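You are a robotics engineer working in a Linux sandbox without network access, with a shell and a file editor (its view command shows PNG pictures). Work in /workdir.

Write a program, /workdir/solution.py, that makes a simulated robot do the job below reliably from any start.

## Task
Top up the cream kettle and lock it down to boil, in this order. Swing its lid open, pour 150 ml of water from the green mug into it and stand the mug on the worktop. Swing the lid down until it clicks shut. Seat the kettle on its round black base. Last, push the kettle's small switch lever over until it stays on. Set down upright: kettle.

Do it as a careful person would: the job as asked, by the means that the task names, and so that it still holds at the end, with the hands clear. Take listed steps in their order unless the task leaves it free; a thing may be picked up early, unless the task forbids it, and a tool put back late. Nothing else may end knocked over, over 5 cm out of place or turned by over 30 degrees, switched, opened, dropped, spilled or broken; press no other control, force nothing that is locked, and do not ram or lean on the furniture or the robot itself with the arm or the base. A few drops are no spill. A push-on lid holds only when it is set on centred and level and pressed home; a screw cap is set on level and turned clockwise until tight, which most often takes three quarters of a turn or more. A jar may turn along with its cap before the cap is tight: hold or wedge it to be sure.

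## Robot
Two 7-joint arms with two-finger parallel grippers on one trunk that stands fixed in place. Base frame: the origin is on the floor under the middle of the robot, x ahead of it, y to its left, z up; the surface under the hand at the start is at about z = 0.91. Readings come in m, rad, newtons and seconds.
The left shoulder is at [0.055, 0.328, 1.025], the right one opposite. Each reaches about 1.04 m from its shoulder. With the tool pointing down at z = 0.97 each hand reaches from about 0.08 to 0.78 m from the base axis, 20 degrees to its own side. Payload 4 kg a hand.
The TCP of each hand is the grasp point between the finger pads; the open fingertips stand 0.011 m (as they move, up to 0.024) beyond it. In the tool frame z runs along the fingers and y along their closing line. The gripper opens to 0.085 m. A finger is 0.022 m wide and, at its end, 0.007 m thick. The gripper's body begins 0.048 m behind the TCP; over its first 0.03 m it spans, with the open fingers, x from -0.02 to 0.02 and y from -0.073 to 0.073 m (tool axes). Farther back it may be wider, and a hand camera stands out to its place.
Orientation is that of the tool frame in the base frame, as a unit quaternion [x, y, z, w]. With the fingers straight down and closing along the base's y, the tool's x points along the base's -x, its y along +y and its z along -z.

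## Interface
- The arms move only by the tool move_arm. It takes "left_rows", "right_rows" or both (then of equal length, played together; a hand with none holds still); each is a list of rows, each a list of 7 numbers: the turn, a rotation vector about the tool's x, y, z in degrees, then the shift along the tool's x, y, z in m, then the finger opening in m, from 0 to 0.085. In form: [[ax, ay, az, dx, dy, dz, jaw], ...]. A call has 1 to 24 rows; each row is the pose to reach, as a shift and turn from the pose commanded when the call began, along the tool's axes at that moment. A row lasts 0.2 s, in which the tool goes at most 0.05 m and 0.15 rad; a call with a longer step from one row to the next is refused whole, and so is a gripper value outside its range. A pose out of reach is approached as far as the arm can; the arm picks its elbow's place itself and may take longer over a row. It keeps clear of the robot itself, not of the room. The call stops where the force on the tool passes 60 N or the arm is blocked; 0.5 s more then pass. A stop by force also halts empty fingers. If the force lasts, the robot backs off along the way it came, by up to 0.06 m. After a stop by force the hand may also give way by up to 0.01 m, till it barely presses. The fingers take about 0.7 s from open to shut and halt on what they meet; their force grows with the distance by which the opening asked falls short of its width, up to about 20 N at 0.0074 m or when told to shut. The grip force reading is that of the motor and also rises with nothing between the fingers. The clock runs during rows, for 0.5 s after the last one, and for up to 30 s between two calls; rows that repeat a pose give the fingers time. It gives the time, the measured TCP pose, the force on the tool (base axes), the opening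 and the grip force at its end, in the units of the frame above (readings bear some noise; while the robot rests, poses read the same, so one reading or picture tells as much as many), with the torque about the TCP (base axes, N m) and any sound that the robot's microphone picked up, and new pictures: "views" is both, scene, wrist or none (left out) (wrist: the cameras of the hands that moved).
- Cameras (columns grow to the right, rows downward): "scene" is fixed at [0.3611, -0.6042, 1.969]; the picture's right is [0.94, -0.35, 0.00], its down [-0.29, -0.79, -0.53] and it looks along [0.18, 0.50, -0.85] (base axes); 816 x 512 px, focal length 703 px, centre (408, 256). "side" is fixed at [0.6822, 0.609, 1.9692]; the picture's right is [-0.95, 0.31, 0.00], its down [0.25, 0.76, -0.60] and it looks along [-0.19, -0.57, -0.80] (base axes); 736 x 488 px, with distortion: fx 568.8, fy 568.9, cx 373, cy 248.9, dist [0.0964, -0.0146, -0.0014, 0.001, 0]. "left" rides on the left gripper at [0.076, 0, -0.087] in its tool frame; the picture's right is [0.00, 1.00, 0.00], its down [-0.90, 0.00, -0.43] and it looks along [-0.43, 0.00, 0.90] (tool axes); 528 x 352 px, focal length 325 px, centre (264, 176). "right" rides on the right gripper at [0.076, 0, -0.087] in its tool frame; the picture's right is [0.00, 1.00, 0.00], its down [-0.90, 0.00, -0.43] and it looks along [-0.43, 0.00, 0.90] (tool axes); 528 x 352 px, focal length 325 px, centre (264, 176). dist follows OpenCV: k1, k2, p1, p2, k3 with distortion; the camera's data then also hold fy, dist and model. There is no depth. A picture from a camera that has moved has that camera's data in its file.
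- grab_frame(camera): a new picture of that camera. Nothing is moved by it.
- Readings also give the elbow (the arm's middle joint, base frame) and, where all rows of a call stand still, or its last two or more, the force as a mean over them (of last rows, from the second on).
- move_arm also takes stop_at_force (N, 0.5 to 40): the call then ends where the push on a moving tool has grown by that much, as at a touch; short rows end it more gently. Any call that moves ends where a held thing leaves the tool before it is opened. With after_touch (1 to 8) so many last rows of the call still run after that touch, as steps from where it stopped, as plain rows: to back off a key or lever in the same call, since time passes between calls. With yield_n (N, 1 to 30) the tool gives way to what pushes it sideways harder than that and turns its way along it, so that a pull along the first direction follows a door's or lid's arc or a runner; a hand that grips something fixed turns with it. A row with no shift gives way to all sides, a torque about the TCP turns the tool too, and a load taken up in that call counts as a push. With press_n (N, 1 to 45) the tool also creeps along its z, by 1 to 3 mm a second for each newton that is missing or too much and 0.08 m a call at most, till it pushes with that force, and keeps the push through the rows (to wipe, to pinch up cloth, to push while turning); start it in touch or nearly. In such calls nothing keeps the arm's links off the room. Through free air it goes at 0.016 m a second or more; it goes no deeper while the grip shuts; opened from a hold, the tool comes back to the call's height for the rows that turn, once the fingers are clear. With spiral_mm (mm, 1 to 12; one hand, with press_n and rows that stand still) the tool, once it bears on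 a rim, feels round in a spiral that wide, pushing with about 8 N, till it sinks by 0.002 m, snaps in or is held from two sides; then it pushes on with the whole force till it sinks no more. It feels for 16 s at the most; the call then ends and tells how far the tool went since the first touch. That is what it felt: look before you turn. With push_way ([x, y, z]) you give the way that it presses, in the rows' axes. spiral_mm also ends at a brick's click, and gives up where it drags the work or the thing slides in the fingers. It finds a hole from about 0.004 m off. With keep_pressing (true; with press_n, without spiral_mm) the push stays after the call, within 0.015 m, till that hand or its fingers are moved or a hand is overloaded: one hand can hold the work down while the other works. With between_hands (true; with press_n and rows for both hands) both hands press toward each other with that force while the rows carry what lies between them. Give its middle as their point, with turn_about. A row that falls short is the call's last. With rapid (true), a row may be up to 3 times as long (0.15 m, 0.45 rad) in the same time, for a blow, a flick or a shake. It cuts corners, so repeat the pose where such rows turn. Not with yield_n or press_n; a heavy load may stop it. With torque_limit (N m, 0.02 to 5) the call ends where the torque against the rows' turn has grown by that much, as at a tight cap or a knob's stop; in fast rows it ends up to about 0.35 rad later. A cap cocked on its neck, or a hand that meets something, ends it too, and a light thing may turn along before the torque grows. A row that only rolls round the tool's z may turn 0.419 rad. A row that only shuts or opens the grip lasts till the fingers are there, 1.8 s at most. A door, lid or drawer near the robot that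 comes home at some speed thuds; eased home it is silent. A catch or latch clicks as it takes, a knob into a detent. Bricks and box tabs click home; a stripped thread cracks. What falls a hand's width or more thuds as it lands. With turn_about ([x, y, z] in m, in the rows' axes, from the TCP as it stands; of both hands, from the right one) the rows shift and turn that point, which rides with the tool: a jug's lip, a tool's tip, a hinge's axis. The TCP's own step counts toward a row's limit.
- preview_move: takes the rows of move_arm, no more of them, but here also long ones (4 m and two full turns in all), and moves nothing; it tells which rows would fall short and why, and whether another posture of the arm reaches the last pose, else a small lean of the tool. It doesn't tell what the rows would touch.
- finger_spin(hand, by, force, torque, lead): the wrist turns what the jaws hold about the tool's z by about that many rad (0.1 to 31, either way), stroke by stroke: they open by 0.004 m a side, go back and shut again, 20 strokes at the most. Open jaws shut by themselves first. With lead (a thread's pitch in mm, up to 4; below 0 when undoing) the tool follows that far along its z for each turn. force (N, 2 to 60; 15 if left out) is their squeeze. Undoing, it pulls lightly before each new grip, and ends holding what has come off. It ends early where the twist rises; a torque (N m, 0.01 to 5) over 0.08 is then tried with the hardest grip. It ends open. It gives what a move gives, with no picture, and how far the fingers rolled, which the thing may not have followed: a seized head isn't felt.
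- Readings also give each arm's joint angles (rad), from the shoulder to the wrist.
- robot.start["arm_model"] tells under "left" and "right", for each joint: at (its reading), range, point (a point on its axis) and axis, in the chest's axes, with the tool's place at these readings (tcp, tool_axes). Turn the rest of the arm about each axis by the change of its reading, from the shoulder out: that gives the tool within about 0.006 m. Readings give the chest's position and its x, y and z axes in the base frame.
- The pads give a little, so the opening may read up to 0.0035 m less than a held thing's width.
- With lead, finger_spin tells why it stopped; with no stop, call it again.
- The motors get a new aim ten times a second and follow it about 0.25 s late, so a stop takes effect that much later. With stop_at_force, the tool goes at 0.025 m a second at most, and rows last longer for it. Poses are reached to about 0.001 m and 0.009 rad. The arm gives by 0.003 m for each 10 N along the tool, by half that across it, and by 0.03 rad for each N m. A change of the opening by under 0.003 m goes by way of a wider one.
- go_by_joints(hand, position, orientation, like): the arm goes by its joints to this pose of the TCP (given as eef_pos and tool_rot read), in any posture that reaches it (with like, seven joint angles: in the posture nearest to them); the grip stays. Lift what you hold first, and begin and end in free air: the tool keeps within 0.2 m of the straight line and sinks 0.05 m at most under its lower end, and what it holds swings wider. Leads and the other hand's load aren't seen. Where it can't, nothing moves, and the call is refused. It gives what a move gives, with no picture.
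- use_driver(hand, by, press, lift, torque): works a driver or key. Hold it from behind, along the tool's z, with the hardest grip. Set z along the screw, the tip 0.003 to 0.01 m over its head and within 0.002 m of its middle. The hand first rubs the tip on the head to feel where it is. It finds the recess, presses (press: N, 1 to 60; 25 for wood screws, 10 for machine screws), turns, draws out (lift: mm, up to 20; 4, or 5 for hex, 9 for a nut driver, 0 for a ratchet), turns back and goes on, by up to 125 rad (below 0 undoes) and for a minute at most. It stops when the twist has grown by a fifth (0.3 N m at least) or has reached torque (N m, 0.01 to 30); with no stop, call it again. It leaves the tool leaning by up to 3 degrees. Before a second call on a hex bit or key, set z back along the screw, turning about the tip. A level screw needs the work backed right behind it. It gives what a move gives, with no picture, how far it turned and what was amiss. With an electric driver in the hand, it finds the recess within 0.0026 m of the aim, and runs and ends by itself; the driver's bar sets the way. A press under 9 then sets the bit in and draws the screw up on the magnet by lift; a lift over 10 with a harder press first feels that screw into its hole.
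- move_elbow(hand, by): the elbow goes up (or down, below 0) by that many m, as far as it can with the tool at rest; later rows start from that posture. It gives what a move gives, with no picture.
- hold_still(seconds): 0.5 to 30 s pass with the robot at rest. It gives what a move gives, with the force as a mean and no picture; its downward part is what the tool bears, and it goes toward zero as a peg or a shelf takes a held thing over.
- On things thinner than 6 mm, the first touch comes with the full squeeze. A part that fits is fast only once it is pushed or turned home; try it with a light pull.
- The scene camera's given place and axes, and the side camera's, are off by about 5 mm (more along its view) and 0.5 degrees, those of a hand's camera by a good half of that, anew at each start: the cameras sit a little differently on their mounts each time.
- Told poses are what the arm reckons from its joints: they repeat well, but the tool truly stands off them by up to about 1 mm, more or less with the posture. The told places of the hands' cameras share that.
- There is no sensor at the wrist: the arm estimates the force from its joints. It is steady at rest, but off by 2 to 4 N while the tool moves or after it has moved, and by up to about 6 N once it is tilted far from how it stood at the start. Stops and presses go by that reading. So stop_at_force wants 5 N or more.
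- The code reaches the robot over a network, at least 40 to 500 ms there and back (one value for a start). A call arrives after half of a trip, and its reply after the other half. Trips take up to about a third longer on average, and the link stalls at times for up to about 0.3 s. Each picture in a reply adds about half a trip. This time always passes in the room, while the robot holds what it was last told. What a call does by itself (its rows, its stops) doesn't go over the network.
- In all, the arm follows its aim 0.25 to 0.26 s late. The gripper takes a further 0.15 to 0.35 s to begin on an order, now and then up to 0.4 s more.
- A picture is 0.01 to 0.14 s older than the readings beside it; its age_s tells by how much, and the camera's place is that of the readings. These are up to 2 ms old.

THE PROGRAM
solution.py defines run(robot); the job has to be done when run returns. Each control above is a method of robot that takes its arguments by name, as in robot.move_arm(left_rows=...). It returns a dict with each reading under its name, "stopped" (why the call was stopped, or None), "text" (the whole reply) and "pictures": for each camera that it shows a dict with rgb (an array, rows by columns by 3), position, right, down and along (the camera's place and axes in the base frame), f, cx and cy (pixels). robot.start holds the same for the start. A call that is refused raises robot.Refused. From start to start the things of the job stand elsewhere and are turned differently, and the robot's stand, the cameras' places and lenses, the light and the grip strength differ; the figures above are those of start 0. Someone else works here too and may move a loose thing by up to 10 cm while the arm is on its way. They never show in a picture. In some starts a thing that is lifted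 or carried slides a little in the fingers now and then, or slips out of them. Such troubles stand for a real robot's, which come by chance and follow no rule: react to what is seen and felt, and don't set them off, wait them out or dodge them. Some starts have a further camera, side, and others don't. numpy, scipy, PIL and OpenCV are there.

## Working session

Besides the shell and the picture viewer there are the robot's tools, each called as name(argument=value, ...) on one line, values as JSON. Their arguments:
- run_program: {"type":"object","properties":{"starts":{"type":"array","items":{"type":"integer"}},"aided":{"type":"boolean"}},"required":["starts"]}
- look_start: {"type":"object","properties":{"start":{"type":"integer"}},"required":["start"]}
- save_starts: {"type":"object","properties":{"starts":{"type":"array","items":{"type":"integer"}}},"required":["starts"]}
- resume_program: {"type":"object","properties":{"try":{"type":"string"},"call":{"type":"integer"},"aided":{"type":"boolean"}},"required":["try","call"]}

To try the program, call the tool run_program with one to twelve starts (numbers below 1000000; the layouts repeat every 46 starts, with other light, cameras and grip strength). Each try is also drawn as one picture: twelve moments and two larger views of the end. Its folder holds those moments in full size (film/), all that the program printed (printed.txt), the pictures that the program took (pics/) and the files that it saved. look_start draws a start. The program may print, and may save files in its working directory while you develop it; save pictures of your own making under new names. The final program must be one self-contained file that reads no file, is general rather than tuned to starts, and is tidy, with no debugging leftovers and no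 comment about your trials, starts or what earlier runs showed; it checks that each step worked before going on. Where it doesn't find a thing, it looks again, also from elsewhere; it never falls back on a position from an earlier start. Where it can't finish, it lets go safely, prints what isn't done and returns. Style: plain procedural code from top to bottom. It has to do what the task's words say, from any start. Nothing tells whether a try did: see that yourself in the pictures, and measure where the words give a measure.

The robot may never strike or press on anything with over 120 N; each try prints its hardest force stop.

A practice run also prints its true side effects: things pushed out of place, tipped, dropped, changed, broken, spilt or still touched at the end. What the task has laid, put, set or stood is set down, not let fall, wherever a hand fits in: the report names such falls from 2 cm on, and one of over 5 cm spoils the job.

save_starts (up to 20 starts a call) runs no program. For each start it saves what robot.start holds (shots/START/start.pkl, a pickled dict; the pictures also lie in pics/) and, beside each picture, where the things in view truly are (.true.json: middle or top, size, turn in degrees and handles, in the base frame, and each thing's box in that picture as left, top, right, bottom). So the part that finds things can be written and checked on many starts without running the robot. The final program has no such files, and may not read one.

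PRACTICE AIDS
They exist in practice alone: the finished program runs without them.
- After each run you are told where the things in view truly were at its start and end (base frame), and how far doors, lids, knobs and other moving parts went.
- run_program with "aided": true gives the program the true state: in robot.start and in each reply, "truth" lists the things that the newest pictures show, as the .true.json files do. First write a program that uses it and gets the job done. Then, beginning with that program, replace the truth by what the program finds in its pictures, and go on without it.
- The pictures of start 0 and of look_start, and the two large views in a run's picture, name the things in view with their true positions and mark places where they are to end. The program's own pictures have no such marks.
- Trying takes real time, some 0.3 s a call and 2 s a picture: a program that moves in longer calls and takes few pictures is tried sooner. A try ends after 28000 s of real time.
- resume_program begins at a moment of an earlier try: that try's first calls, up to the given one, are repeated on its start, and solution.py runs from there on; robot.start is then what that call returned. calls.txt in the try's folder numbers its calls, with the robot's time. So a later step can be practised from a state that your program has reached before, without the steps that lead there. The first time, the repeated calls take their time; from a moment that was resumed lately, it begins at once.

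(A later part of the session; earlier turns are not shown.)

```bash
cd /workdir/dev; ls; wc -l src/*.py; cat src/10_head.py src/20_geom.py src/30_arm.py
```

```text
__pycache__
build.sh
cam.py
dbg.py
e1.py
e10.py
e11.py
e2.py
e3.py
e4.py
e5.py
e6.py
e7.py
e8.py
e9.py
ev.sh
gl.py
kin0.py
level.py
lg.sh
lib0.py
mock.py
mont.py
nopour.py
quiet.py
spyrun.py
src
src_v1
src_v2
src_v3
src_v4
src_v5
st.sh
stub.py
sub.py
summ.py
t_arr.py
t_b.py
t_c.py
t_c2.py
t_c3.py
t_cc.py
t_cord.py
t_e.py
t_g.py
t_g2.py
t_h.py
t_hv.py
t_job.py
t_l.py
t_map.py
t_o.py
t_plan.py
t_plug.py
t_r.py
t_s2.py
t_slide.py
t_st.py
t_sw.py
t_tq.py
t_tq2.py
t_v1.py
t_v2.py
t_v3.py
t_v4.py
t_v5.py
t_v6.py
t_v7.py
t_v8.py
t_v9.py
vis.py
watch.py
   91 src/10_head.py
  101 src/20_geom.py
  334 src/30_arm.py
  113 src/40_move.py
  296 src/50_see.py
  322 src/60_plan.py
  288 src/70_job.py
 1545 total
"""Top up the kettle from the green mug, shut it, seat it on its base and switch it on."""

import collections
import contextlib
import functools
import heapq
import itertools
from types import SimpleNamespace

import cv2
import numpy as np
from scipy import ndimage
from scipy.spatial.transform import Rotation

HANDS = ("left", "right")
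AHEAD, LEFT, UP = np.eye(3)
WORKTOP_Z = 0.91
TRIES = 10
JAW_OPEN = 0.085
SHOULDER_TORQUE = 34.8
CAMERA_AT = np.array([0.076, 0.0, -0.087])
CAMERA_ALONG = np.array([-0.4306, 0.0, 0.9025])

# Kettle frame: origin under the middle of the body, x toward the handle, z up.
KETTLE_RADIUS = 0.0775
KNOB = np.array([-0.0128, 0.0, 0.2225])
KNOB_WIDTH = HANDLE_WIDTH = 0.0236
HINGE = np.array([0.0616, 0.0, 0.199])
LID_OPEN = np.radians(82)
LID_OVERRUN = np.radians(2)
KETTLE_RIM_Z = 0.196
KETTLE_HANDLE = np.array([[0.061, 0, 0.179], [0.103, 0, 0.180], [0.122, 0, 0.162],
                          [0.1255, 0, 0.064], [0.109, 0, 0.044], [0.080, 0, 0.0365]])
LEVER_BEARING = np.radians(-60)
LEVER_PIVOT = np.array([0.072, 0.0, 0.022])
LEVER_PADDLE = np.array([0.116, 0.0, 0.026])
LEVER_ON = np.radians(14)
KETTLE_LOAD = (1.5, (-0.09, 0, 0))
HOOK_ROLL = np.radians(11)
HOOK_RISE = 0.014

# Mug frame: origin under the middle of the body, x toward the handle, z up.
MUG_RADIUS = 0.039
MUG_HEIGHT = 0.095
MUG_RIM = (0.0383, 0.0975)
MUG_BORE = 0.0352
MUG_FLOOR_Z = 0.011
MUG_LOAD = (0.46, (0, 0, 0))
MUG_LIFT = 0.226
POUR_PITCH = np.radians(22)
POUR_LEAD = np.radians(4)
WANTED_ML = 150
SPARE_ML = 10

BASE_RADIUS = 0.0895
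BASE_RIM_Z = 0.023
BASE_SEAT_Z = 0.017
HOVER_Z = 0.028

# Kitchen frame: origin at the worktop's front left corner, x toward the wall.
SINK = np.array([[0.092, -0.782, 0], [0.597, -0.782, 0], [0.597, -1.312, 0], [0.092, -1.312, 0]])
PLUG = np.array([0.61, -0.3, 0.17])

# Weights of red, green and blue that tell a part from the light worktop.
TINTS = {"light": (0, 0, 0), "bright": (0.8, 0.8, 0.8), "dark": (-0.5, -0.5, -0.5), "cream": (3, 1, -4),
         "green": (-1.6, 1.6, -0.8), "brown": (1.5, -1.5, -1), "rim": (4, -6, 2), "water": (-3.5, -0.7, 2.1),
         "blind": (np.nan,) * 3}
LOOSE_THINGS = ("mug", "mill", "kettle", "base")
ROUND_PARTS = {"kitchen": 2, "kettle": 3, "mug": 2, "base": 1, "mill": 2}

# How far off a pose may be: three shifts and three turns.
FIXED_CAMERA_DOUBT = [0.006] * 3 + [0.008] * 3
HAND_CAMERA_DOUBT = [0.002] * 3 + [0.005] * 3
STANDING_DOUBT = [0.02, 0.02, 0, 0, 0, 0.2]
ROUND_DOUBT = [0.02, 0.02, 0, 0, 0, 0]
LEVEL_DOUBT = [0.001, 0.001, 0.01, 0, 0, 0]
CARRIED_DOUBT = [0.003] * 3 + [0.03] * 3
LOOSE_DOUBT = [0.02] * 3 + [0.2] * 3

# Poses (x, y, yaw) that suit the arms' reach.
HANDY_KETTLE = (0.54, -0.09, np.radians(-98))
HANDY_MUG = (0.53, 0.18, np.radians(40))
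TURNING_PLACE = (0.5, -0.27, 0.0)


class Setback(Exception):
    """A step did not work out this time."""


def changed(record, **fields):
    return SimpleNamespace(**{**vars(record), **fields})
# ---------------------------------------------------------------- geometry
# A pose is a 4 x 4 matrix; the helpers also take stacks of them.

def unit(v):
    v = np.asarray(v, float)
    return v / np.maximum(np.linalg.norm(v, axis=-1, keepdims=True), 1e-12)


def wrap(angle):
    return (angle + np.pi) % (2 * np.pi) - np.pi


def heading(angle):
    return np.stack([np.cos(angle), np.sin(angle), np.zeros_like(angle, float)], -1)


def bearing(v):
    return np.arctan2(v[..., 1], v[..., 0])


def degrees_range(first, last, step):
    return np.radians(np.arange(first, last + 1, step))


def yaw_of(pose):
    return bearing(axis(pose, 0))


def place(pose):
    return pose[..., :3, 3]


def axis(pose, index):
    return pose[..., :3, index]


def make_pose(at=(0, 0, 0), turn=(0, 0, 0)):
    pose = np.eye(4)
    pose[:3, :3] = cv2.Rodrigues(np.array(turn, float))[0]
    pose[:3, 3] = at
    return pose


def turn_about(point, turn):
    return make_pose(point, turn) @ make_pose(-np.asarray(point, float))


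def pose_along(at, z, x):
    """The pose at a point whose z axis is given and whose x axis is as near to x as can be."""
    z = unit(z)
    x = unit(x - z * np.dot(x, z))
    pose = np.eye(4)
    pose[:3] = np.column_stack([x, np.cross(z, x), z, at])
    return pose


def tool_pose(at, course, pitch, roll=0.0):
    """The tool pointing along a course and pitched down; without roll its camera is on top."""
    level = np.array([[0, 0, 1, 0], [0, -1, 0, 0], [1, 0, 0, 0], [0, 0, 0, 1]])
    return make_pose(at, UP * course) @ make_pose(turn=LEFT * pitch) @ level @ make_pose(turn=UP * roll)


def standing(x, y, yaw=0.0, height=0.0):
    return make_pose([x, y, WORKTOP_Z + height], UP * yaw)


def raised(pose, height):
    return make_pose(UP * height) @ pose


def backed(pose, distance):
    return pose @ make_pose(-UP * distance)


def apply(pose, points):
    points = np.asarray(points, float)
    shift = place(pose) if points.ndim == 1 else place(pose)[..., None, :]
    return points @ np.swapaxes(pose[..., :3, :3], -1, -2) + shift


def turn_between(a, b):
    """Rotation vector, in base axes, from pose a to pose b."""
    return Rotation.from_matrix(b[..., :3, :3] @ np.swapaxes(a[..., :3, :3], -1, -2)).as_rotvec()


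def gap_between(a, b):
    return np.linalg.norm(place(b) - place(a), axis=-1), np.linalg.norm(turn_between(a, b), axis=-1)


def in_steps(poses, step, turn):
    """Poses along the straight legs between the given ones, without the first."""
    out = []
    for a, b in zip(poses[:-1], poses[1:]):
        distance, angle = gap_between(a, b)
        count = max(1, int(np.ceil(max(np.max(distance) / step, np.max(angle) / turn))))
        whole_turn = turn_between(a, b)
        for share in np.arange(1, count + 1) / count:
            pose = a + (b - a) * share
            pose[..., :3, :3] = Rotation.from_rotvec(whole_turn * share).as_matrix() @ a[..., :3, :3]
            out.append(pose)
    return out
# ---------------------------------------------------------------- arm kinematics

def read_arm(start, hand):
    model = start["arm_model"][hand]
    chest = np.eye(4)
    chest[:3] = np.column_stack([*start["chest axes"], start["chest position"]])
    points = apply(chest, model["point"] + [model["tcp"]])
    axes = unit(np.array(model["axis"]) @ chest[:3, :3].T)
    tool = chest @ pose_along(model["tcp"], model["tool_axes"][2], model["tool_axes"][0])
    low, high = np.array(model["range"]).T
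    low[3] = max(low[3], 0.25)
    return SimpleNamespace(at=np.array(model["at"]), low=low, high=high, foot=points[0], axes=axes,
                           links=np.diff(points, axis=0), tool=tool[:3, :3],
                           shoulder=np.array([*points[0, :2], points[1, 2]]),
                           skews=np.array([np.cross(np.eye(3), a) for a in axes]))


def forward(arm, joints):
    """Tool poses, joint points and joint axes for rows of joint angles."""
    angles = np.atleast_2d(joints) - arm.at
    count = len(angles)
    sines, cosines = np.sin(angles)[..., None, None], np.cos(angles)[..., None, None]
    turns = np.eye(3) + sines * arm.skews + (1 - cosines) * (arm.skews @ arm.skews)
    points, axes = np.empty((2, count, 7, 3))
    rotation, point = np.eye(3), arm.foot
    for i in range(7):
        points[:, i], axes[:, i] = point, rotation @ arm.axes[i]
        rotation = rotation @ turns[:, i]
        point = point + rotation @ arm.links[i]
    tools = np.tile(np.eye(4), (count, 1, 1))
    tools[:, :3, :3], tools[:, :3, 3] = rotation @ arm.tool, point
    return tools, points, axes


def follow(arm, joints, targets, rounds=2):
    """The nearest joint angles that reach the targets, and by how much they fall short."""
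    bending = [1, 3, 5]
    for done in range(rounds + 1):
        tools, points, axes = forward(arm, joints)
        twist = np.cross(tools[:, :3, :3], targets[..., :3, :3], axis=-2).sum(-1) / 2
        miss = np.concatenate([place(targets) - place(tools), 0.3 * twist], 1)
        if done == rounds:
            return joints, np.linalg.norm(miss, axis=1)
        rates = np.concatenate([np.cross(axes, place(tools)[:, None] - points), 0.3 * axes], 2)
        change = (rates @ np.linalg.solve(np.swapaxes(rates, 1, 2) @ rates + 1e-4 * np.eye(6), miss[..., None]))[..., 0]
        joints = joints + change / np.maximum(1, np.abs(change).max(1, keepdims=True) / 0.4)
        joints[:, bending] = np.clip(joints[:, bending], arm.low[bending], arm.high[bending])


def postures(arm, targets, swivels):
    """Joint angles for the targets, with the elbow swung out of its highest place by the swivels."""
    (tool,), (points,), (axes,) = forward(arm, np.zeros(7))
    upper, fore, palm = np.linalg.norm(np.diff([points[1], points[3], points[5], place(tool)], axis=0), axis=1)
    rest = pose_along(UP, UP, np.cross(axes[3], UP))[:3, :3]
    signs = np.sign(axes @ (UP + axes[3]))
    span = place(targets) - palm * axis(targets, 2) - arm.shoulder
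    length = np.clip(np.linalg.norm(span, axis=1), upper - fore + 0.01, upper + fore - 0.002)
    along = unit(span)
    across = unit(np.cross(UP, along))
    hinge = across * np.cos(swivels)[:, None] + np.cross(along, across) * np.sin(swivels)[:, None]
    rise = np.arccos((upper ** 2 + length ** 2 - fore ** 2) / (2 * upper * length))
    bend = np.arccos((length ** 2 - upper ** 2 - fore ** 2) / (2 * upper * fore))
    bone = Rotation.from_rotvec(-hinge * rise[:, None]).apply(along)
    upper_arm = np.stack([np.cross(hinge, bone), hinge, bone], -1)
    forearm = upper_arm @ Rotation.from_rotvec(LEFT * bend[:, None]).as_matrix()
    wrist = np.swapaxes(forearm, 1, 2) @ targets[:, :3, :3] @ tool[:3, :3].T @ rest
    return signs * np.column_stack([*ball_joint(rest.T @ upper_arm), bend, *ball_joint(wrist)])


def ball_joint(m):
    """The angles about z, y and z that make up the rotations."""
    return np.arctan2(m[:, 1, 2], m[:, 0, 2]), np.arccos(m[:, 2, 2].clip(-1, 1)), np.arctan2(m[:, 2, 1], -m[:, 2, 0])


def twins(tracks):
    """The four joint tracks (shoulder or wrist turned over) that give the arm the same shapes."""
    out = []
    for shoulder, wrist in itertools.product((0, 1), repeat=2):
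        twin = tracks * [1, 1 - 2 * shoulder, 1, 1, 1, 1 - 2 * wrist, 1]
        twin = twin + np.pi * np.array([shoulder, 0, shoulder, 0, wrist, 0, wrist])
        out.append(twin + wrap(twin[0]) - twin[0])
    return np.array(out)


def shoulder_strain(arm, joints, load):
    """The share of the shoulder's torque that it takes to hold a load: a mass at a point of the tool's frame."""
    tools, points, axes = forward(arm, joints)
    levers = np.stack([points[:, 3], points[:, 5], place(tools), apply(tools, load[1])], -1) - points[:, 1, :, None]
    moments = np.cross(levers @ [1.98, 1.96, 1.08, load[0]], 9.81 * UP)
    return np.abs((moments * axes[:, 1]).sum(1)) / SHOULDER_TORQUE


# ---------------------------------------------------------------- clearance
# The arms and their loads are sets of balls (x, y, z, radius); the room is a list of solids.

def block(pose, low, high):
    low, high = np.array(low), np.array(high)
    return "block", pose @ make_pose((low + high) / 2), (high - low) / 2


def drum(pose, foot_radius, top_radius, height):
    return "drum", pose, (foot_radius, top_radius, height)


def rod(a, b, radius):
    return "rod", make_pose(a), (np.subtract(b, a), radius)


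def distance_to(solid, points):
    kind, pose, size = solid
    local = (points - place(pose)) @ pose[:3, :3]
    if kind == "rod":
        span, radius = size
        share = np.clip(local @ span / (span @ span), 0, 1)
        return np.linalg.norm(local - share[..., None] * span, axis=-1) - radius
    if kind == "block":
        outside = np.moveaxis(np.abs(local) - size, -1, 0)
    else:
        foot_radius, top_radius, height = size
        radius = np.interp(local[..., 2], [0, height], [foot_radius, top_radius])
        outside = np.array([np.hypot(local[..., 0], local[..., 1]) - radius,
                            np.abs(local[..., 2] - height / 2) - height / 2])
    return np.sqrt((np.maximum(outside, 0) ** 2).sum(0)) + np.minimum(outside.max(0), 0)


def room_for(solids, centres, radii):
    """Least distance, up to 0.1 m, between the solids and each row of balls."""
    least = np.full(len(centres), 0.1)
    low, high = centres.min(0), centres.max(0)
    reach = np.linalg.norm(high - low, axis=1) / 2 + radii + 0.1
    for solid in solids:
        near = distance_to(solid, (low + high) / 2) < reach
        if near.any():
            least = np.minimum(least, (distance_to(solid, centres[:, near]) - radii[near]).min(1))
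    return least


def fingertip(jaw):
    """How far the fingertips stand beyond the TCP."""
    return 0.024 - 0.013 * (jaw / JAW_OPEN) ** 2.5


def finger_balls(jaw):
    tip, half = fingertip(jaw), jaw / 2
    one = np.array([[0, half + 0.004, tip - 0.008, 0.011], [0, half + 0.008, tip - 0.028, 0.013],
                    [0, half + 0.016, tip - 0.050, 0.017]])
    return np.vstack([one, one * [1, -1, 1, 1]])


def palm_balls(jaw):
    paired = np.array([[0, 0.040 + 0.18 * jaw, -0.066, 0.020], [0, 0.018, -0.070, 0.024], [0.056, 0.026, -0.150, 0.027]])
    single = [[0.083, 0, -0.100, 0.023], [0.053, 0, -0.115, 0.015], [-0.038, 0, -0.102, 0.028]]
    trunk = [[0, 0, -depth, 0.042] for depth in (0.115, 0.15, 0.19, 0.23, 0.27)]
    return np.vstack([paired, paired * [1, -1, 1, 1], single, trunk])


def link_balls(points, axes):
    shoulder, elbow, wrist = points[:, 1], points[:, 3], points[:, 5]
    centres = [shoulder + (elbow - shoulder) * share for share in (0.55, 0.7, 0.85)]
    centres += [elbow + side * 0.03 * axes[:, 3] for side in (-1, 1)]
    centres += [elbow + (wrist - elbow) * share for share in (0.2, 0.4, 0.6, 0.8)]
    centres += [wrist + side * 0.028 * axes[:, 5] for side in (-1, 1)]
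    return np.stack(centres, 1), np.array([0.058] * 5 + [0.052] * 4 + [0.043] * 2)


def kitchen_solids(corner):
    """Wall, microwave, tap and plug, from the worktop's front left corner."""
    return [block(corner, (0.62, -2, -1), (1.2, 2, 2)), block(corner, (0.09, 0.08, -0.1), (0.62, 0.7, 0.215)),
            block(corner, (0.33, -1.14, 0), (0.62, -1.01, 0.37)),
            block(corner, PLUG - 0.02, PLUG + 0.02)]


def lid_pose(kettle, lid):
    return kettle @ turn_about(HINGE, LEFT * lid)


def lid_solids(kettle, lid):
    top = lid_pose(kettle, lid)
    return [drum(top @ make_pose([0.003, 0, KETTLE_RIM_Z]), 0.06, 0.04, 0.014),
            rod(*apply(top, [KNOB - 0.012 * UP, KNOB - 0.004 * UP]), 0.012)]


def kettle_solids(kettle, lid):
    handle = apply(kettle, KETTLE_HANDLE[[0, 1, 2, 3, 5]])
    spout = apply(kettle, [[-0.045, 0, 0.17], [-0.068, 0, 0.186]])
    return [drum(kettle, 0.079, 0.063, KETTLE_RIM_Z), rod(*spout, 0.014), *lid_solids(kettle, lid),
            block(kettle @ make_pose(turn=UP * LEVER_BEARING), (0.07, -0.014, 0.016), (0.127, 0.014, 0.028)),
            *[rod(a, b, 0.012) for a, b in zip(handle[:-1], handle[1:])]]


def mug_solids(mug):
    return [drum(mug, MUG_RADIUS, MUG_RADIUS, MUG_HEIGHT), block(mug, (0.03, -0.007, 0.02), (0.076, 0.007, 0.083))]


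def kettle_balls():
    foot = 0.056 * heading(degrees_range(0, 330, 30)) + 0.021 * UP
    handle = np.linspace(KETTLE_HANDLE[2], KETTLE_HANDLE[3], 5)
    tips = [0.113 * heading(LEVER_BEARING) + 0.022 * UP, [-0.067, 0, 0.186]]
    centres = np.vstack([foot, handle, tips, 0.08 * UP, 0.15 * UP])
    return np.column_stack([centres, [0.024] * 12 + [0.016] * 7 + [0.074, 0.071]])


def mug_balls():
    ring = 0.026 * heading(degrees_range(0, 300, 60))
    centres = np.vstack([ring + 0.012 * UP, ring + 0.083 * UP, [[0, 0, 0.048], [0.055, 0, 0.04], [0.055, 0, 0.065]]])
    return np.column_stack([centres, [0.016] * 12 + [0.041, 0.022, 0.022]])


def robot_solids(bot, hand):
    """The parts of the robot that this hand's arm has to keep away from."""
    other = other_hand(hand)
    (tool,), (points,), _ = forward(bot.arm[other], bot.joints[other])
    solids = [rod(arm.shoulder - 0.4 * UP, arm.shoulder - 0.01 * UP, 0.065) for arm in bot.arm.values()]
    solids += [rod((-0.08, 0, 0.7), (-0.08, 0, 1.5), 0.04), rod((-0.03, -0.04, 1.54), (-0.03, 0.04, 1.54), 0.1),
               block(np.eye(4), (-0.2, -0.45, 0), (0.16, 0.45, 0.75)),
               rod(points[1], points[3], 0.07), rod(points[3], points[5], 0.065),
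               rod(points[5], apply(tool, [0, 0, -0.03]), 0.055),
               block(tool, (-0.056, -0.075, -0.17), (0.1, 0.075, -0.04))]
    return solids


def other_hand(hand):
    return HANDS[hand == "left"]


def things_solids(bot, *without):
    """All that stands above the worktop, but for the things named."""
    makers = {"kitchen": kitchen_solids, "mug": mug_solids, "kettle": lambda pose: kettle_solids(pose, bot.lid),
              "base": lambda pose: [drum(pose, BASE_RADIUS, BASE_RADIUS, BASE_RIM_Z)],
              "mill": lambda pose: [drum(pose, 0.032, 0.026, 0.182)]}
    return [solid for name, pose in bot.things.items() if name not in without for solid in makers[name](pose)]


def ground_solid(bot):
    """The kitchen units; until they are found, all that lies below the kettle's height."""
    if "kitchen" in bot.things:
        return block(bot.things["kitchen"], (0, -2, -1), (0.7, 0.8, 0))
    return block(standing(0.25, 0), (0, -2, -1), (1, 2, 0.23))


def surroundings(bot, hand, *without):
    return robot_solids(bot, hand) + things_solids(bot, *without) + [ground_solid(bot)]


def arm_room(arm, joints, solids, tool_balls, link_solids=()):
    """Clearance of the whole arm from the solids, and of its links alone from the link solids."""
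    tools, points, axes = forward(arm, joints)
    return np.minimum(room_for(solids, apply(tools, tool_balls[:, :3]), tool_balls[:, 3]),
                      room_for([*solids, *link_solids], *link_balls(points, axes)) - 0.015)


def hand_balls(jaw):
    return np.vstack([finger_balls(jaw), palm_balls(jaw)])


# ---------------------------------------------------------------- judging paths

def rate(bot, hand, plans, solids, jaw, link_solids=(), load=None):
    """The plans whose paths of tool poses the arm can follow, each with its cost and its first joint angles."""
    plans = [plan for plan in plans if np.isfinite(plan.cost)]
    if not plans:
        return plans
    arm, balls = bot.arm[hand], hand_balls(jaw)
    swivels = np.radians([0, -35, 35, -65, 65])
    legs = np.swapaxes(np.repeat([plan.path for plan in plans], len(swivels), 0), 0, 1)
    joints = postures(arm, legs[0], np.tile(swivels, len(plans)))
    steps = [legs[0], *in_steps(legs, 0.05, 0.25)]
    tracks = np.zeros((len(steps), len(joints), 7))
    room, strain = np.full(len(joints), 0.1), np.zeros(len(joints))
    alive = np.arange(len(joints))
    for i, targets in enumerate(steps):
        joints, miss = follow(arm, joints, targets[alive], 2 if i else 3)
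        tracks[i, alive] = joints
        room[alive] = np.minimum(room[alive], arm_room(arm, joints, solids, balls, link_solids))
        if load:
            strain[alive] = np.maximum(strain[alive], shoulder_strain(arm, joints, load))
        good = (miss < 0.002) & (room[alive] > 0.008) & (strain[alive] < 1.1)
        joints, alive = joints[good], alive[good]
        if not len(alive):
            return []
    tracks = twins(tracks[:, alive])
    slack = np.minimum(tracks - arm.low, arm.high - tracks).min(1) / [2.5, 1, 2.5, 1, 2.5, 1, 2.5]
    costs = (2 * np.exp(-slack / 0.15).sum(-1) + 3 * np.exp(-room[alive] / 0.02)
             + np.interp(strain[alive], [0.85, 0.94, 1.1], [0, 0.7, 6])
             + 0.1 * np.abs(np.diff(tracks, axis=1)).max(-1).sum(1)
             + 0.15 * np.abs(tracks[:, 0] - bot.joints[hand]).max(-1))
    costs[slack.min(-1) < 0.04] = np.inf
    rated = {}
    for column in np.argsort(-costs.min(0)):
        twin, number = costs[:, column].argmin(), alive[column] // len(swivels)
        if np.isfinite(costs[twin, column]):
            rated[number] = changed(plans[number], hand=hand, jaw=jaw, joints=tracks[twin, 0, column],
                                    cost=plans[number].cost + costs[twin, column])
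    return list(rated.values())


def joint_route(bot, hand, goal, margin):
    """The shortest chain of joint angles to the goal that keeps a margin from all things, or None."""
    arm, start, balls = bot.arm[hand], bot.joints[hand], hand_balls(bot.jaw[hand])
    own, others = robot_solids(bot, hand), things_solids(bot) + [ground_solid(bot)]

    def room(joints):
        return np.minimum(arm_room(arm, joints, own, balls) + 0.025, arm_room(arm, joints, others, balls))

    def clear(joints):
        away = np.abs(joints[:, None] - [start, goal]).max(-1)
        return room(joints) > np.minimum(margin, (ends - 0.004 + 0.06 * away).min(1))

    ends = room(np.array([start, goal]))
    line = np.linspace(start, goal, 6)
    tools = forward(arm, line)[0]
    shifts = itertools.product((0, -0.1), (0, -0.1, 0.1), (0, 0.06, 0.14, 0.25), (0, 0.08))
    targets = np.vstack([make_pose(shift) @ backed(tools, back) for *shift, back in shifts])
    stops = follow(arm, np.tile(line, (len(targets) // len(line), 1)), targets, 5)[0]
    stops = np.vstack([stops, stops + np.random.default_rng(0).normal(0, 0.3, stops.shape)])
    stops = stops[clear(stops) & (stops > arm.low + 0.1).all(1) & (stops < arm.high - 0.1).all(1)]
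    stops = np.vstack([start, goal, stops])
    to_goal = np.abs(stops - goal).max(1) + 0.25 * (np.arange(len(stops)) != 1)
    queue, reached, checks = [(0, 0, [0])], set(), 0
    while queue and checks < 1500:
        _, length, way = heapq.heappop(queue)
        if way[-1] in reached:
            continue
        checks += 1
        a, b = stops[way[-2:][0]], stops[way[-1]]
        if not clear(np.linspace(a, b, int(np.abs(b - a).max() / 0.04) + 2)).all():
            continue
        if way[-1] == 1:
            return list(stops[way[1:]])
        reached.add(way[-1])
        lengths = length + 0.25 + np.abs(stops - b).max(1) + 0.1 * np.linalg.norm(stops - b, axis=1)
        for stop in set(range(len(stops))) - reached:
            heapq.heappush(queue, (lengths[stop] + to_goal[stop], lengths[stop], way + [stop]))
    return None
```

```bash
cd /workdir/dev; cat src/40_move.py; cat src/60_plan.py
```

```text
# ---------------------------------------------------------------- moving

def note(bot, reply):
    """Keep the readings of a reply."""
    for hand in HANDS:
        bot.joints[hand] = np.array(reply[hand + "_joint angles"])
        bot.tool[hand] = make_pose(reply[hand + "_eef_pos"], Rotation.from_quat(reply[hand + "_tool_rot"]).as_rotvec())
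        bot.width[hand] = reply[hand + "_gripper_width"]
        bot.force[hand] = np.array(reply.get(hand + "_mean force", reply[hand + "_ft_force"]))
    bot.clicks += "click" in str(reply.get("heard", ""))
    return reply


def play(bot, hand, poses, jaw=None, **options):
    """Send one row for each pose; gives the reason if the hand did not get to the last one."""
    if jaw is not None:
        bot.jaw[hand] = jaw
    for first in range(0, len(poses), 24):
        chunk = np.array(poses[first:first + 24])
        moves = np.linalg.inv(bot.aim[hand]) @ chunk
        rows = np.column_stack([Rotation.from_matrix(moves[:, :3, :3]).as_rotvec(degrees=True), place(moves),
                                np.full(len(moves), bot.jaw[hand])])
        reply = note(bot, bot.robot.move_arm(**{hand + "_rows": rows.tolist()}, **options))
        if reply["stopped"] or "out of reach" in reply["text"]:
            bot.aim[hand] = bot.tool[hand]
            return reply["stopped"] or "out of reach"
        bot.aim[hand] = chunk[-1]
    return None


def glide(bot, hand, poses, jaw=None, speed=0.15, spin=0.6):
    """Move the tool in straight legs through the poses, at the speed (m/s) and spin (rad/s)."""
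    reason = play(bot, hand, in_steps([bot.aim[hand], *poses], 0.2 * speed, 0.2 * spin), jaw)
    if reason:
        raise Setback(f"the {hand} hand was stopped: {reason}")


def feel(bot, hand, poses, force, speed=0.025):
    """Move slowly through the poses; tells whether a push of that force ended the move."""
    return bool(play(bot, hand, in_steps([bot.aim[hand], *poses], 0.2 * speed, 0.04), stop_at_force=force))


def set_jaw(bot, hand, jaw):
    play(bot, hand, [bot.aim[hand]], jaw)


def pause(bot, seconds):
    note(bot, bot.robot.hold_still(seconds=seconds))


def swing(bot, hand, goal):
    """Go straight to the joint angles, in parts that keep the tool near a line; tells whether the arm got there."""
    start = bot.joints[hand]
    tools = forward(bot.arm[hand], np.linspace(start, goal, 15))[0]
    ends = place(tools[[0, -1]])
    short = np.abs(goal - start).max() < 0.3
    if short or (distance_to(rod(ends[0], ends[1] + 1e-6, 0), place(tools)).max() < 0.14
                 and place(tools)[:, 2].min() > ends[:, 2].min() - 0.03):
        try:
            reply = note(bot, bot.robot.go_by_joints(
                hand=hand, position=ends[1].tolist(), like=goal.tolist(),
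                orientation=Rotation.from_matrix(tools[-1, :3, :3]).as_quat().tolist()))
        except bot.robot.Refused:
            if short:
                return False
        else:
            bot.aim[hand] = bot.tool[hand] if reply["stopped"] else tools[-1]
            if reply["stopped"]:
                raise Setback(f"the {hand} arm was stopped: {reply['stopped']}")
            return np.abs(goal - bot.joints[hand]).max() < 0.3
    return swing(bot, hand, (start + goal) / 2) and swing(bot, hand, goal)


def travel(bot, hand, goal):
    """Bring the empty arm to the joint angles through free air."""
    for margin in (0.04, 0.03, 0.025):
        route = joint_route(bot, hand, goal, margin)
        if route and all(swing(bot, hand, stop) for stop in route):
            pause(bot, 0.6)
            return
        play(bot, hand, in_steps([bot.aim[hand], raised(bot.aim[hand], 0.04)], 0.02, 1))
    raise Setback(f"the {hand} arm found no free way")


def rest(bot, hand):
    if np.abs(bot.joints[hand] - bot.rest[hand]).max() > 0.3:
        travel(bot, hand, bot.rest[hand])


def looking_at(target, course, pitch, distance, roll=0.0):
    """The tool pose whose camera looks at the target along a course, pitched down, from a distance."""
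    pose = tool_pose(target, course, pitch - np.cos(roll) * np.arccos(CAMERA_ALONG[2]), roll)
    return pose @ make_pose(-CAMERA_AT - distance * CAMERA_ALONG)


def resting_joints(bot, hand):
    """A posture out of the other arm's way, from which the hand's camera sees the worktop before the robot."""
    side = 1 if hand == "right" else -1
    plans = [new_plan([looking_at([0.6, -0.06 * side, WORKTOP_Z], np.radians(course) * side, np.radians(pitch), 0.72)],
                      abs(course - 60) / 20 + abs(pitch - 48) / 10) for course in (50, 60) for pitch in (48, 54)]
    return cheapest(rate(bot, hand, plans, surroundings(bot, hand), JAW_OPEN)).joints


def wake(robot):
    """The program's state: what the robot reads, what it was told, and what it has found."""
    bot = SimpleNamespace(robot=robot, arm={hand: read_arm(robot.start, hand) for hand in HANDS}, joints={}, tool={},
                          width={}, force={}, clicks=0, things={}, lid=0.0, lever=0.0, mugful=None, poured=0.0,
                          presses=0, plan=None, planned={}, cameras=list(robot.start["pictures"]), casts={})
    note(bot, robot.start)
    bot.aim = dict(bot.tool)
    bot.jaw = {hand: min(JAW_OPEN, bot.width[hand]) for hand in HANDS}
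    bot.rest = {hand: resting_joints(bot, hand) for hand in HANDS}
    return bot
# ---------------------------------------------------------------- ways to do each step
# A grip is a tool pose in the frame of the thing that is gripped. Each planner gives the plans that one hand
# can carry out; a path begins with a far and a near place to look from, followed by the grip.

def new_plan(path, cost=0.0, **details):
    return SimpleNamespace(path=path, cost=cost, **details)


def cheapest(plans):
    return min(plans, key=lambda plan: plan.cost, default=new_plan([], np.inf))


def supposing(bot, **things):
    """The state as it would be if the things named stood as given, or were gone."""
    return changed(bot, things={name: pose for name, pose in {**bot.things, **things}.items() if pose is not None})


def best_plan(bot, planner, *arguments, **things):
    """The cheapest plan of either hand, the other one resting, if the things named stood as given."""
    plans = []
    for hand in HANDS:
        plans += planner(changed(supposing(bot, **things), joints={**bot.rest, hand: bot.joints[hand]}), hand, *arguments)
    return cheapest(plans)


def way_in(pose, distance):
    return [raised(backed(pose, distance + 0.03), 0.06), backed(pose, distance), pose]


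def rooms_along(poses, balls, solids):
    return room_for(solids, apply(np.array([poses[0], *in_steps(poses, 0.03, 0.2)]), balls[:, :3]), balls[:, 3])


def passage_cost(poses, balls, solids, room=0.012):
    """What it costs to move a thing through the poses, keeping that much room unless it has less to begin with."""
    rooms = rooms_along(poses, balls, solids)
    spare = rooms.min() - min(room, rooms[0] - 0.004)
    return 2 * np.exp(-spare / 0.02) if spare > 0 else np.inf


def plan_view(bot, hand, target, distance):
    """Hold the hand's camera over a point."""
    plans = [new_plan([looking_at(target, course, np.radians(pitch), distance)], abs(pitch - 75) / 30)
             for course in degrees_range(0, 330, 30) for pitch in (55, 75)]
    return rate(bot, hand, plans, surroundings(bot, hand), JAW_OPEN)


def plan_lid(bot, hand, first, last):
    """Swing the lid by its knob, which pivots between the finger pads, from one angle to the other."""
    kettle, angles = bot.things["kettle"], np.linspace(first, last, 13)
    plans = []
    for course, shut, opened in itertools.product(degrees_range(0, 330, 30), (64, 90, 116), (64, 90, 116)):
        pitches = np.radians(np.interp(angles, [0, LID_OPEN], [shut, opened]))
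        arc = [lid_pose(kettle, angle) @ backed(tool_pose(KNOB, course, pitch), 0.0155)
               for angle, pitch in zip(angles, pitches)]
        plans.append(new_plan(way_in(arc[0], 0.05) + arc[1:-1] + way_in(arc[-1], 0.05)[::-1], 0.3 * abs(np.sin(course))))
    return rate(bot, hand, plans, surroundings(bot, hand, "kettle"), 0.045, kettle_solids(kettle, LID_OPEN))


def plan_slide(bot, hand, goal):
    """Slide and turn the kettle on the worktop by the top of its handle, or draw it nearer by its knob."""
    kettle = bot.things["kettle"]
    shift, short_way = place(goal) - place(kettle), wrap(yaw_of(goal) - yaw_of(kettle))
    pitches = (30, 50) if bot.lid else (55, 80, 105)
    grips = [(make_pose([0.092, 0, 0.181], AHEAD * np.radians(lean)) @ tool_pose(0 * UP, np.pi, np.radians(pitch), roll),
              abs(lean) / 80 + abs(pitch - 80) / 100)
             for pitch, lean, roll in itertools.product(pitches, (-40, -20, 0, 20, 40), (0, np.pi))]
    if not bot.lid and abs(short_way) < 0.3 and shift @ axis(kettle, 0) < 0:
        grips += [(backed(tool_pose(KNOB, course, np.radians(pitch)), 0.0165), 3.0)
                  for course in degrees_range(-60, 60, 30) for pitch in (50, 64)]
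    plans = []
    for turn in short_way + 2 * np.pi * np.array([-1, 0, 1]):
        if abs(turn) < np.radians(220):
            way = np.array([make_pose(place(kettle) + share * shift, UP * (yaw_of(kettle) + share * turn))
                            for share in np.linspace(0, 1, 11)])
            passage = passage_cost(way, kettle_balls(), things_solids(bot, "kettle"))
            plans += [new_plan([*way_in(kettle @ grip, 0.06), *way[1:-1] @ grip, *way_in(goal @ grip, 0.06)[::-1]],
                               cost + passage, thing="kettle", goal=goal) for grip, cost in grips]
    return rate(bot, hand, plans, surroundings(bot, hand, "kettle"), 0.05)


def mug_grip(course, pitch):
    return tool_pose([0, 0, np.interp(pitch, np.radians([20, 50]), [0.060, 0.074])], course, pitch)


@functools.cache
def courses_past_handle(pitch):
    """The courses along which the open hand can go round the mug's body."""
    return [course for course in degrees_range(-180, 165, 15)
            if rooms_along([backed(mug_grip(course, pitch), back) for back in (0, 0.02, 0.04, 0.06)],
                           hand_balls(JAW_OPEN), mug_solids(np.eye(4))[1:]).min() > 0.005]


def plan_mug_shift(bot, hand, goal):
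    """Stand the mug elsewhere, lifting it no higher than it must."""
    mug, plans = bot.things["mug"], []
    cost, lift = min((passage_cost([raised(mug, lift), raised(goal, lift)], mug_balls(), things_solids(bot, "mug")) + number,
                      lift) for number, lift in enumerate((0.015, 0.045)))
    for pitch in np.radians([35, 50, 65, 80]):
        for course in courses_past_handle(pitch):
            grip = mug_grip(course, pitch)
            up, down = ([*way_in(pose @ grip, 0.07), raised(pose @ grip, lift)] for pose in (mug, goal))
            plans.append(new_plan(up + down[::-1], cost, thing="mug", grip=grip, lift=lift, goal=goal))
    return rate(bot, hand, plans, surroundings(bot, hand, "mug"), JAW_OPEN)


def pouring_pose(kettle, direction, lip_bearing, tilt):
    """The mug tipped in a direction over the lip that lies at a bearing from its handle.

    Both its lip and its foot stay low over the kettle's mouth, since a slow trickle runs down its outside.
    """
    tilts = np.radians([0, 25, 45, 60, 72])
    ahead = np.interp(tilt, tilts, [0.010, 0.014, 0.019, 0.017, 0.019])
    foot = np.interp(tilt, tilts, [0.030, 0.018, 0.007, 0.008, 0.009])
    lip = apply(kettle, UP * (KETTLE_RIM_Z + foot + MUG_HEIGHT * np.cos(tilt))) + ahead * heading(direction)
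    return (make_pose(lip, UP * direction) @ make_pose(turn=LEFT * tilt)
            @ make_pose([-MUG_RADIUS, 0, -MUG_HEIGHT], -UP * lip_bearing))


def plan_pour(bot, hand):
    """Take the mug round its body from the side and tip it into the open kettle, between the fingers."""
    mug, kettle = bot.things["mug"], bot.things["kettle"]
    solids = surroundings(bot, hand, "mug", "kettle") + kettle_solids(kettle, LID_OPEN)
    picks, tips, plans = [], [], []
    for course in courses_past_handle(POUR_PITCH):
        grip = mug_grip(course, POUR_PITCH)
        picks.append(new_plan(way_in(mug @ grip, 0.07) + [raised(mug @ grip, MUG_LIFT)], course=course, grip=grip))
    picks = rate(bot, hand, picks, solids, JAW_OPEN)
    for side, aside in itertools.product(degrees_range(-45, 45, 15), degrees_range(-30, 30, 10)) if picks else ():
        direction = yaw_of(kettle) + side / 2 + aside
        path = [pouring_pose(kettle, direction, side, tilt) @ mug_grip(0, POUR_PITCH)
                for tilt in np.radians([80, 60, 45, 25, 0])]
        tips.append(new_plan(path, direction=direction, side=side))
    for pick, tip in itertools.product(picks, rate(bot, hand, tips, solids, JAW_OPEN, load=MUG_LOAD)):
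        lip = pick.course + tip.side
        if abs(wrap(lip)) > np.radians(69):
            plans.append(changed(pick, path=pick.path + tip.path[::-1], direction=tip.direction, lip=lip,
                                 cost=pick.cost + tip.cost + 0.3 * abs(wrap(tip.direction - lip - yaw_of(mug)))))
    in_the_way = things_solids(bot, "mug", "kettle") + lid_solids(kettle, LID_OPEN)
    plans = [changed(plan, cost=passage_cost(plan.path[3:] @ np.linalg.inv(plan.grip), mug_balls(), in_the_way))
             for plan in sorted(plans, key=lambda plan: plan.cost)[:60]]
    return rate(bot, hand, plans, solids, JAW_OPEN, load=MUG_LOAD)


def plan_press(bot, hand):
    """Push the lever's paddle down with the tips of the shut fingers."""
    kettle = bot.things["kettle"]
    lever = lever_pose(kettle, 0)
    plans = []
    for aside, pitch in itertools.product(degrees_range(-90, 90, 30), np.radians([35, 50, 65])):
        tip = tool_pose(LEVER_PADDLE, np.pi + aside, pitch)
        touch = lever @ tip @ make_pose([0.011, 0, -fingertip(0)])
        near = raised(backed(touch, 0.03), 0.015)
        path = [raised(backed(near, 0.05), 0.05), near, raised(touch, 0.012), touch]
        if rooms_along(path, palm_balls(0), kettle_solids(kettle, 0)).min() > 0.012:
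            plans.append(new_plan(path, 0.2 * abs(aside) + abs(pitch - np.radians(50))))
    return rate(bot, hand, plans, surroundings(bot, hand, "kettle", "base"), 0, kettle_solids(kettle, 0))


def hook_grip(side, roll):
    """Both fingers through the handle, to be spread; rolled, they bear against the handle's top and the body."""
    rise = HOOK_RISE * roll / HOOK_ROLL
    return make_pose([0.091, 0.005 * side, 0.110 + rise], LEFT * roll) @ pose_along(0 * UP, side * LEFT, AHEAD)


def seat_pose(bot, yaw):
    return standing(*place(bot.things["base"])[:2], yaw, BASE_SEAT_Z)


def lever_costs(bot):
    """For each way that the kettle may face on its base, how hard the lever is to reach."""
    return {yaw: best_plan(bot, plan_press, kettle=seat_pose(bot, yaw), mug=None).cost
            for yaw in degrees_range(0, 340, 20)}


def carrying_way(bot, yaw, height):
    """The kettle's way onto its base at a height over the worktop, straight or bowed round what stands near."""
    kettle, seat, in_the_way = bot.things["kettle"], seat_pose(bot, yaw), things_solids(bot, "kettle", "base")
    seated_body = np.array([[0, 0, 0.025, 0.086], [0, 0, 0.155, 0.078]])
    room = min(0.012, rooms_along([seat], seated_body, things_solids(bot, "kettle", "base", "mug"))[0])
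    shift, turn = place(seat) - place(kettle), wrap(yaw - yaw_of(kettle))
    ways = []
    for bow in (0, 0.2, -0.2):
        middle = place(kettle) + 0.6 * shift + bow * np.cross(UP, shift)
        stations = [standing(*at[:2], yaw_of(kettle) + share * turn, height)
                    for at, share in ((place(kettle), 0), (middle, 0.6), (place(seat), 1))]
        stations = np.array([*stations, seat])
        ways.append(new_plan(stations, abs(bow) + 4 * height + passage_cost(stations, kettle_balls(), in_the_way, room)))
        if ways[0].cost < 4 * height + 0.2:
            break
    return cheapest(ways)


def plan_carry(bot, hand, levers):
    """Carry the kettle by its handle to the base, and turn it so that the lever can be reached there."""
    kettle, plans = bot.things["kettle"], []
    for yaw, height in itertools.product(levers, (0.08, 0.125)):
        if np.isfinite(levers[yaw]) and abs(wrap(yaw - yaw_of(kettle))) < np.radians(150):
            way = carrying_way(bot, yaw, height)
            for side in (-1, 1):
                ends = (way_in(pose @ hook_grip(side, 0), 0.06) for pose in (kettle, way.path[-1]))
                grip = hook_grip(side, HOOK_ROLL)
                path = [*next(ends), *way.path @ grip, *next(ends)[::-1]]
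                plans.append(new_plan(path, way.cost + 0.5 * levers[yaw], grip=grip, side=side, yaw=yaw))
    return rate(bot, hand, plans, surroundings(bot, hand, "kettle"), 0.06, load=KETTLE_LOAD)


# ---------------------------------------------------------------- where to put things

def free_spots(bot, name, wished, turn, count):
    """The poses nearest to the wished x, y and yaw at which the kettle or the mug stands free on the worktop."""
    balls, border = (kettle_balls(), 0.11) if name == "kettle" else (mug_balls(), 0.07)
    solids, corner = things_solids(bot, name), np.linalg.inv(bot.things["kitchen"])
    shifts = np.arange(-6, 7) * 0.055
    changes = np.array(list(itertools.product(shifts, shifts, {0, -turn, turn})))
    spots = []
    for change in sorted(changes, key=lambda change: np.linalg.norm(change * [1, 1, 0.2])):
        spot = standing(*(wished + change))
        depth, across, _ = apply(corner, place(spot))
        if depth > border and SINK[0, 1] + border < across < -border and rooms_along([spot], balls, solids)[0] > 0.03:
            spots.append(spot)
        if len(spots) == count:
            break
    return spots


def first_good(options, good):
    """The first option that costs less than good, which grows as the search goes on; else the cheapest."""
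    seen = []
    for option in options:
        seen.append(option)
        if cheapest(seen).cost < good + 0.1 * len(seen):
            break
    return cheapest(seen)


def filling_places(bot, levers, count):
    """Places for the kettle, its present one first, each with the cost of filling it there and carrying it off."""
    for number, kettle in enumerate([bot.things["kettle"], *free_spots(bot, "kettle", HANDY_KETTLE, 0.26, count)]):
        cost = best_plan(bot, plan_pour, kettle=kettle).cost + (number > 0)
        if np.isfinite(cost):
            cost += best_plan(bot, plan_lid, 0, LID_OPEN, kettle=kettle).cost
            cost += 0.4 * min(best_plan(bot, plan_carry, levers, kettle=kettle).cost, 5)
        yield new_plan([], cost, goal=kettle)


def mug_shifts(bot, levers):
    """Ways to stand the mug where it is easier to pour from, each with the cost of the filling that follows."""
    for spot in free_spots(bot, "mug", HANDY_MUG, 0.4, 30):
        plan = best_plan(bot, plan_mug_shift, spot)
        if plan.cost < 5:
            filling = first_good(filling_places(supposing(bot, mug=spot), levers, 4), 6)
            yield changed(plan, cost=0.3 * plan.cost + 0.7 + filling.cost)


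def slides_toward(bot, goal):
    """The slide that brings the kettle to the goal, then those from whose end a second one does."""
    yield best_plan(bot, plan_slide, goal)
    for spot in free_spots(bot, "kettle", TURNING_PLACE, 0, 6):
        for turn in degrees_range(0, 330, 30):
            stop = standing(*place(spot)[:2], yaw_of(bot.things["kettle"]) + turn)
            plan = best_plan(bot, plan_slide, stop)
            if np.isfinite(plan.cost):
                yield changed(plan, cost=plan.cost + min(best_plan(bot, plan_slide, goal, kettle=stop).cost, 8))


def move_before_filling(bot):
    """The next move of the mug or the kettle that the filling calls for, or None."""
    levers = lever_costs(bot)
    filling = first_good(filling_places(bot, levers, 12), 6)
    if filling.cost > 7:
        shift = first_good(mug_shifts(bot, levers), 7.5)
        if shift.cost < filling.cost:
            return shift
    if filling.goal is not bot.things["kettle"]:
        slide = first_good(slides_toward(bot, filling.goal), 3.5)
        if np.isfinite(slide.cost):
            return slide
    return None


def slides_for_carrying(bot, levers):
    """Slides of the kettle, each with the cost of carrying it to its base afterwards."""
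    for spot in free_spots(bot, "kettle", HANDY_KETTLE, 0.4, 24):
        cost = best_plan(bot, plan_carry, levers, kettle=spot, mug=None).cost
        if np.isfinite(cost):
            hindrance = min(best_plan(bot, plan_carry, levers, kettle=spot).cost - cost, 2)
            slide = best_plan(bot, plan_slide, spot)
            yield changed(slide, cost=cost + 0.4 * (hindrance + slide.cost))


def slide_before_carrying(bot, levers):
    """The slide of the shut kettle that the carrying calls for, or None."""
    unhindered = best_plan(bot, plan_carry, levers, mug=None).cost
    if unhindered > 4:
        slide = first_good(slides_for_carrying(changed(bot, lid=0.0), levers), 3.6)
        if slide.cost < unhindered - 0.3:
            return slide
    return None


def shifts_for_carrying(bot, levers, kettle):
    """Shifts of the mug, each with the cost of carrying the kettle to its base afterwards."""
    mug = bot.things["mug"]
    for spot in free_spots(supposing(bot, kettle=kettle), "mug", (*place(mug)[:2], yaw_of(mug)), 0, 120)[3::3]:
        cost = best_plan(bot, plan_carry, levers, kettle=kettle, mug=spot).cost
        if np.isfinite(cost):
            shift = best_plan(bot, plan_mug_shift, spot)
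            yield changed(shift, cost=cost + 0.4 * shift.cost)


def shift_before_carrying(bot, levers):
    """The shift of the mug that the carrying calls for, or None."""
    slide = slide_before_carrying(bot, levers)
    kettle = slide.goal if slide else bot.things["kettle"]
    hindered, unhindered = (best_plan(bot, plan_carry, levers, kettle=kettle, mug=mug).cost
                            for mug in (bot.things["mug"], None))
    if hindered > max(4, unhindered + 1):
        shift = first_good(shifts_for_carrying(bot, levers, kettle), unhindered + 0.9)
        if shift.cost < hindered:
            return shift
    return None
```

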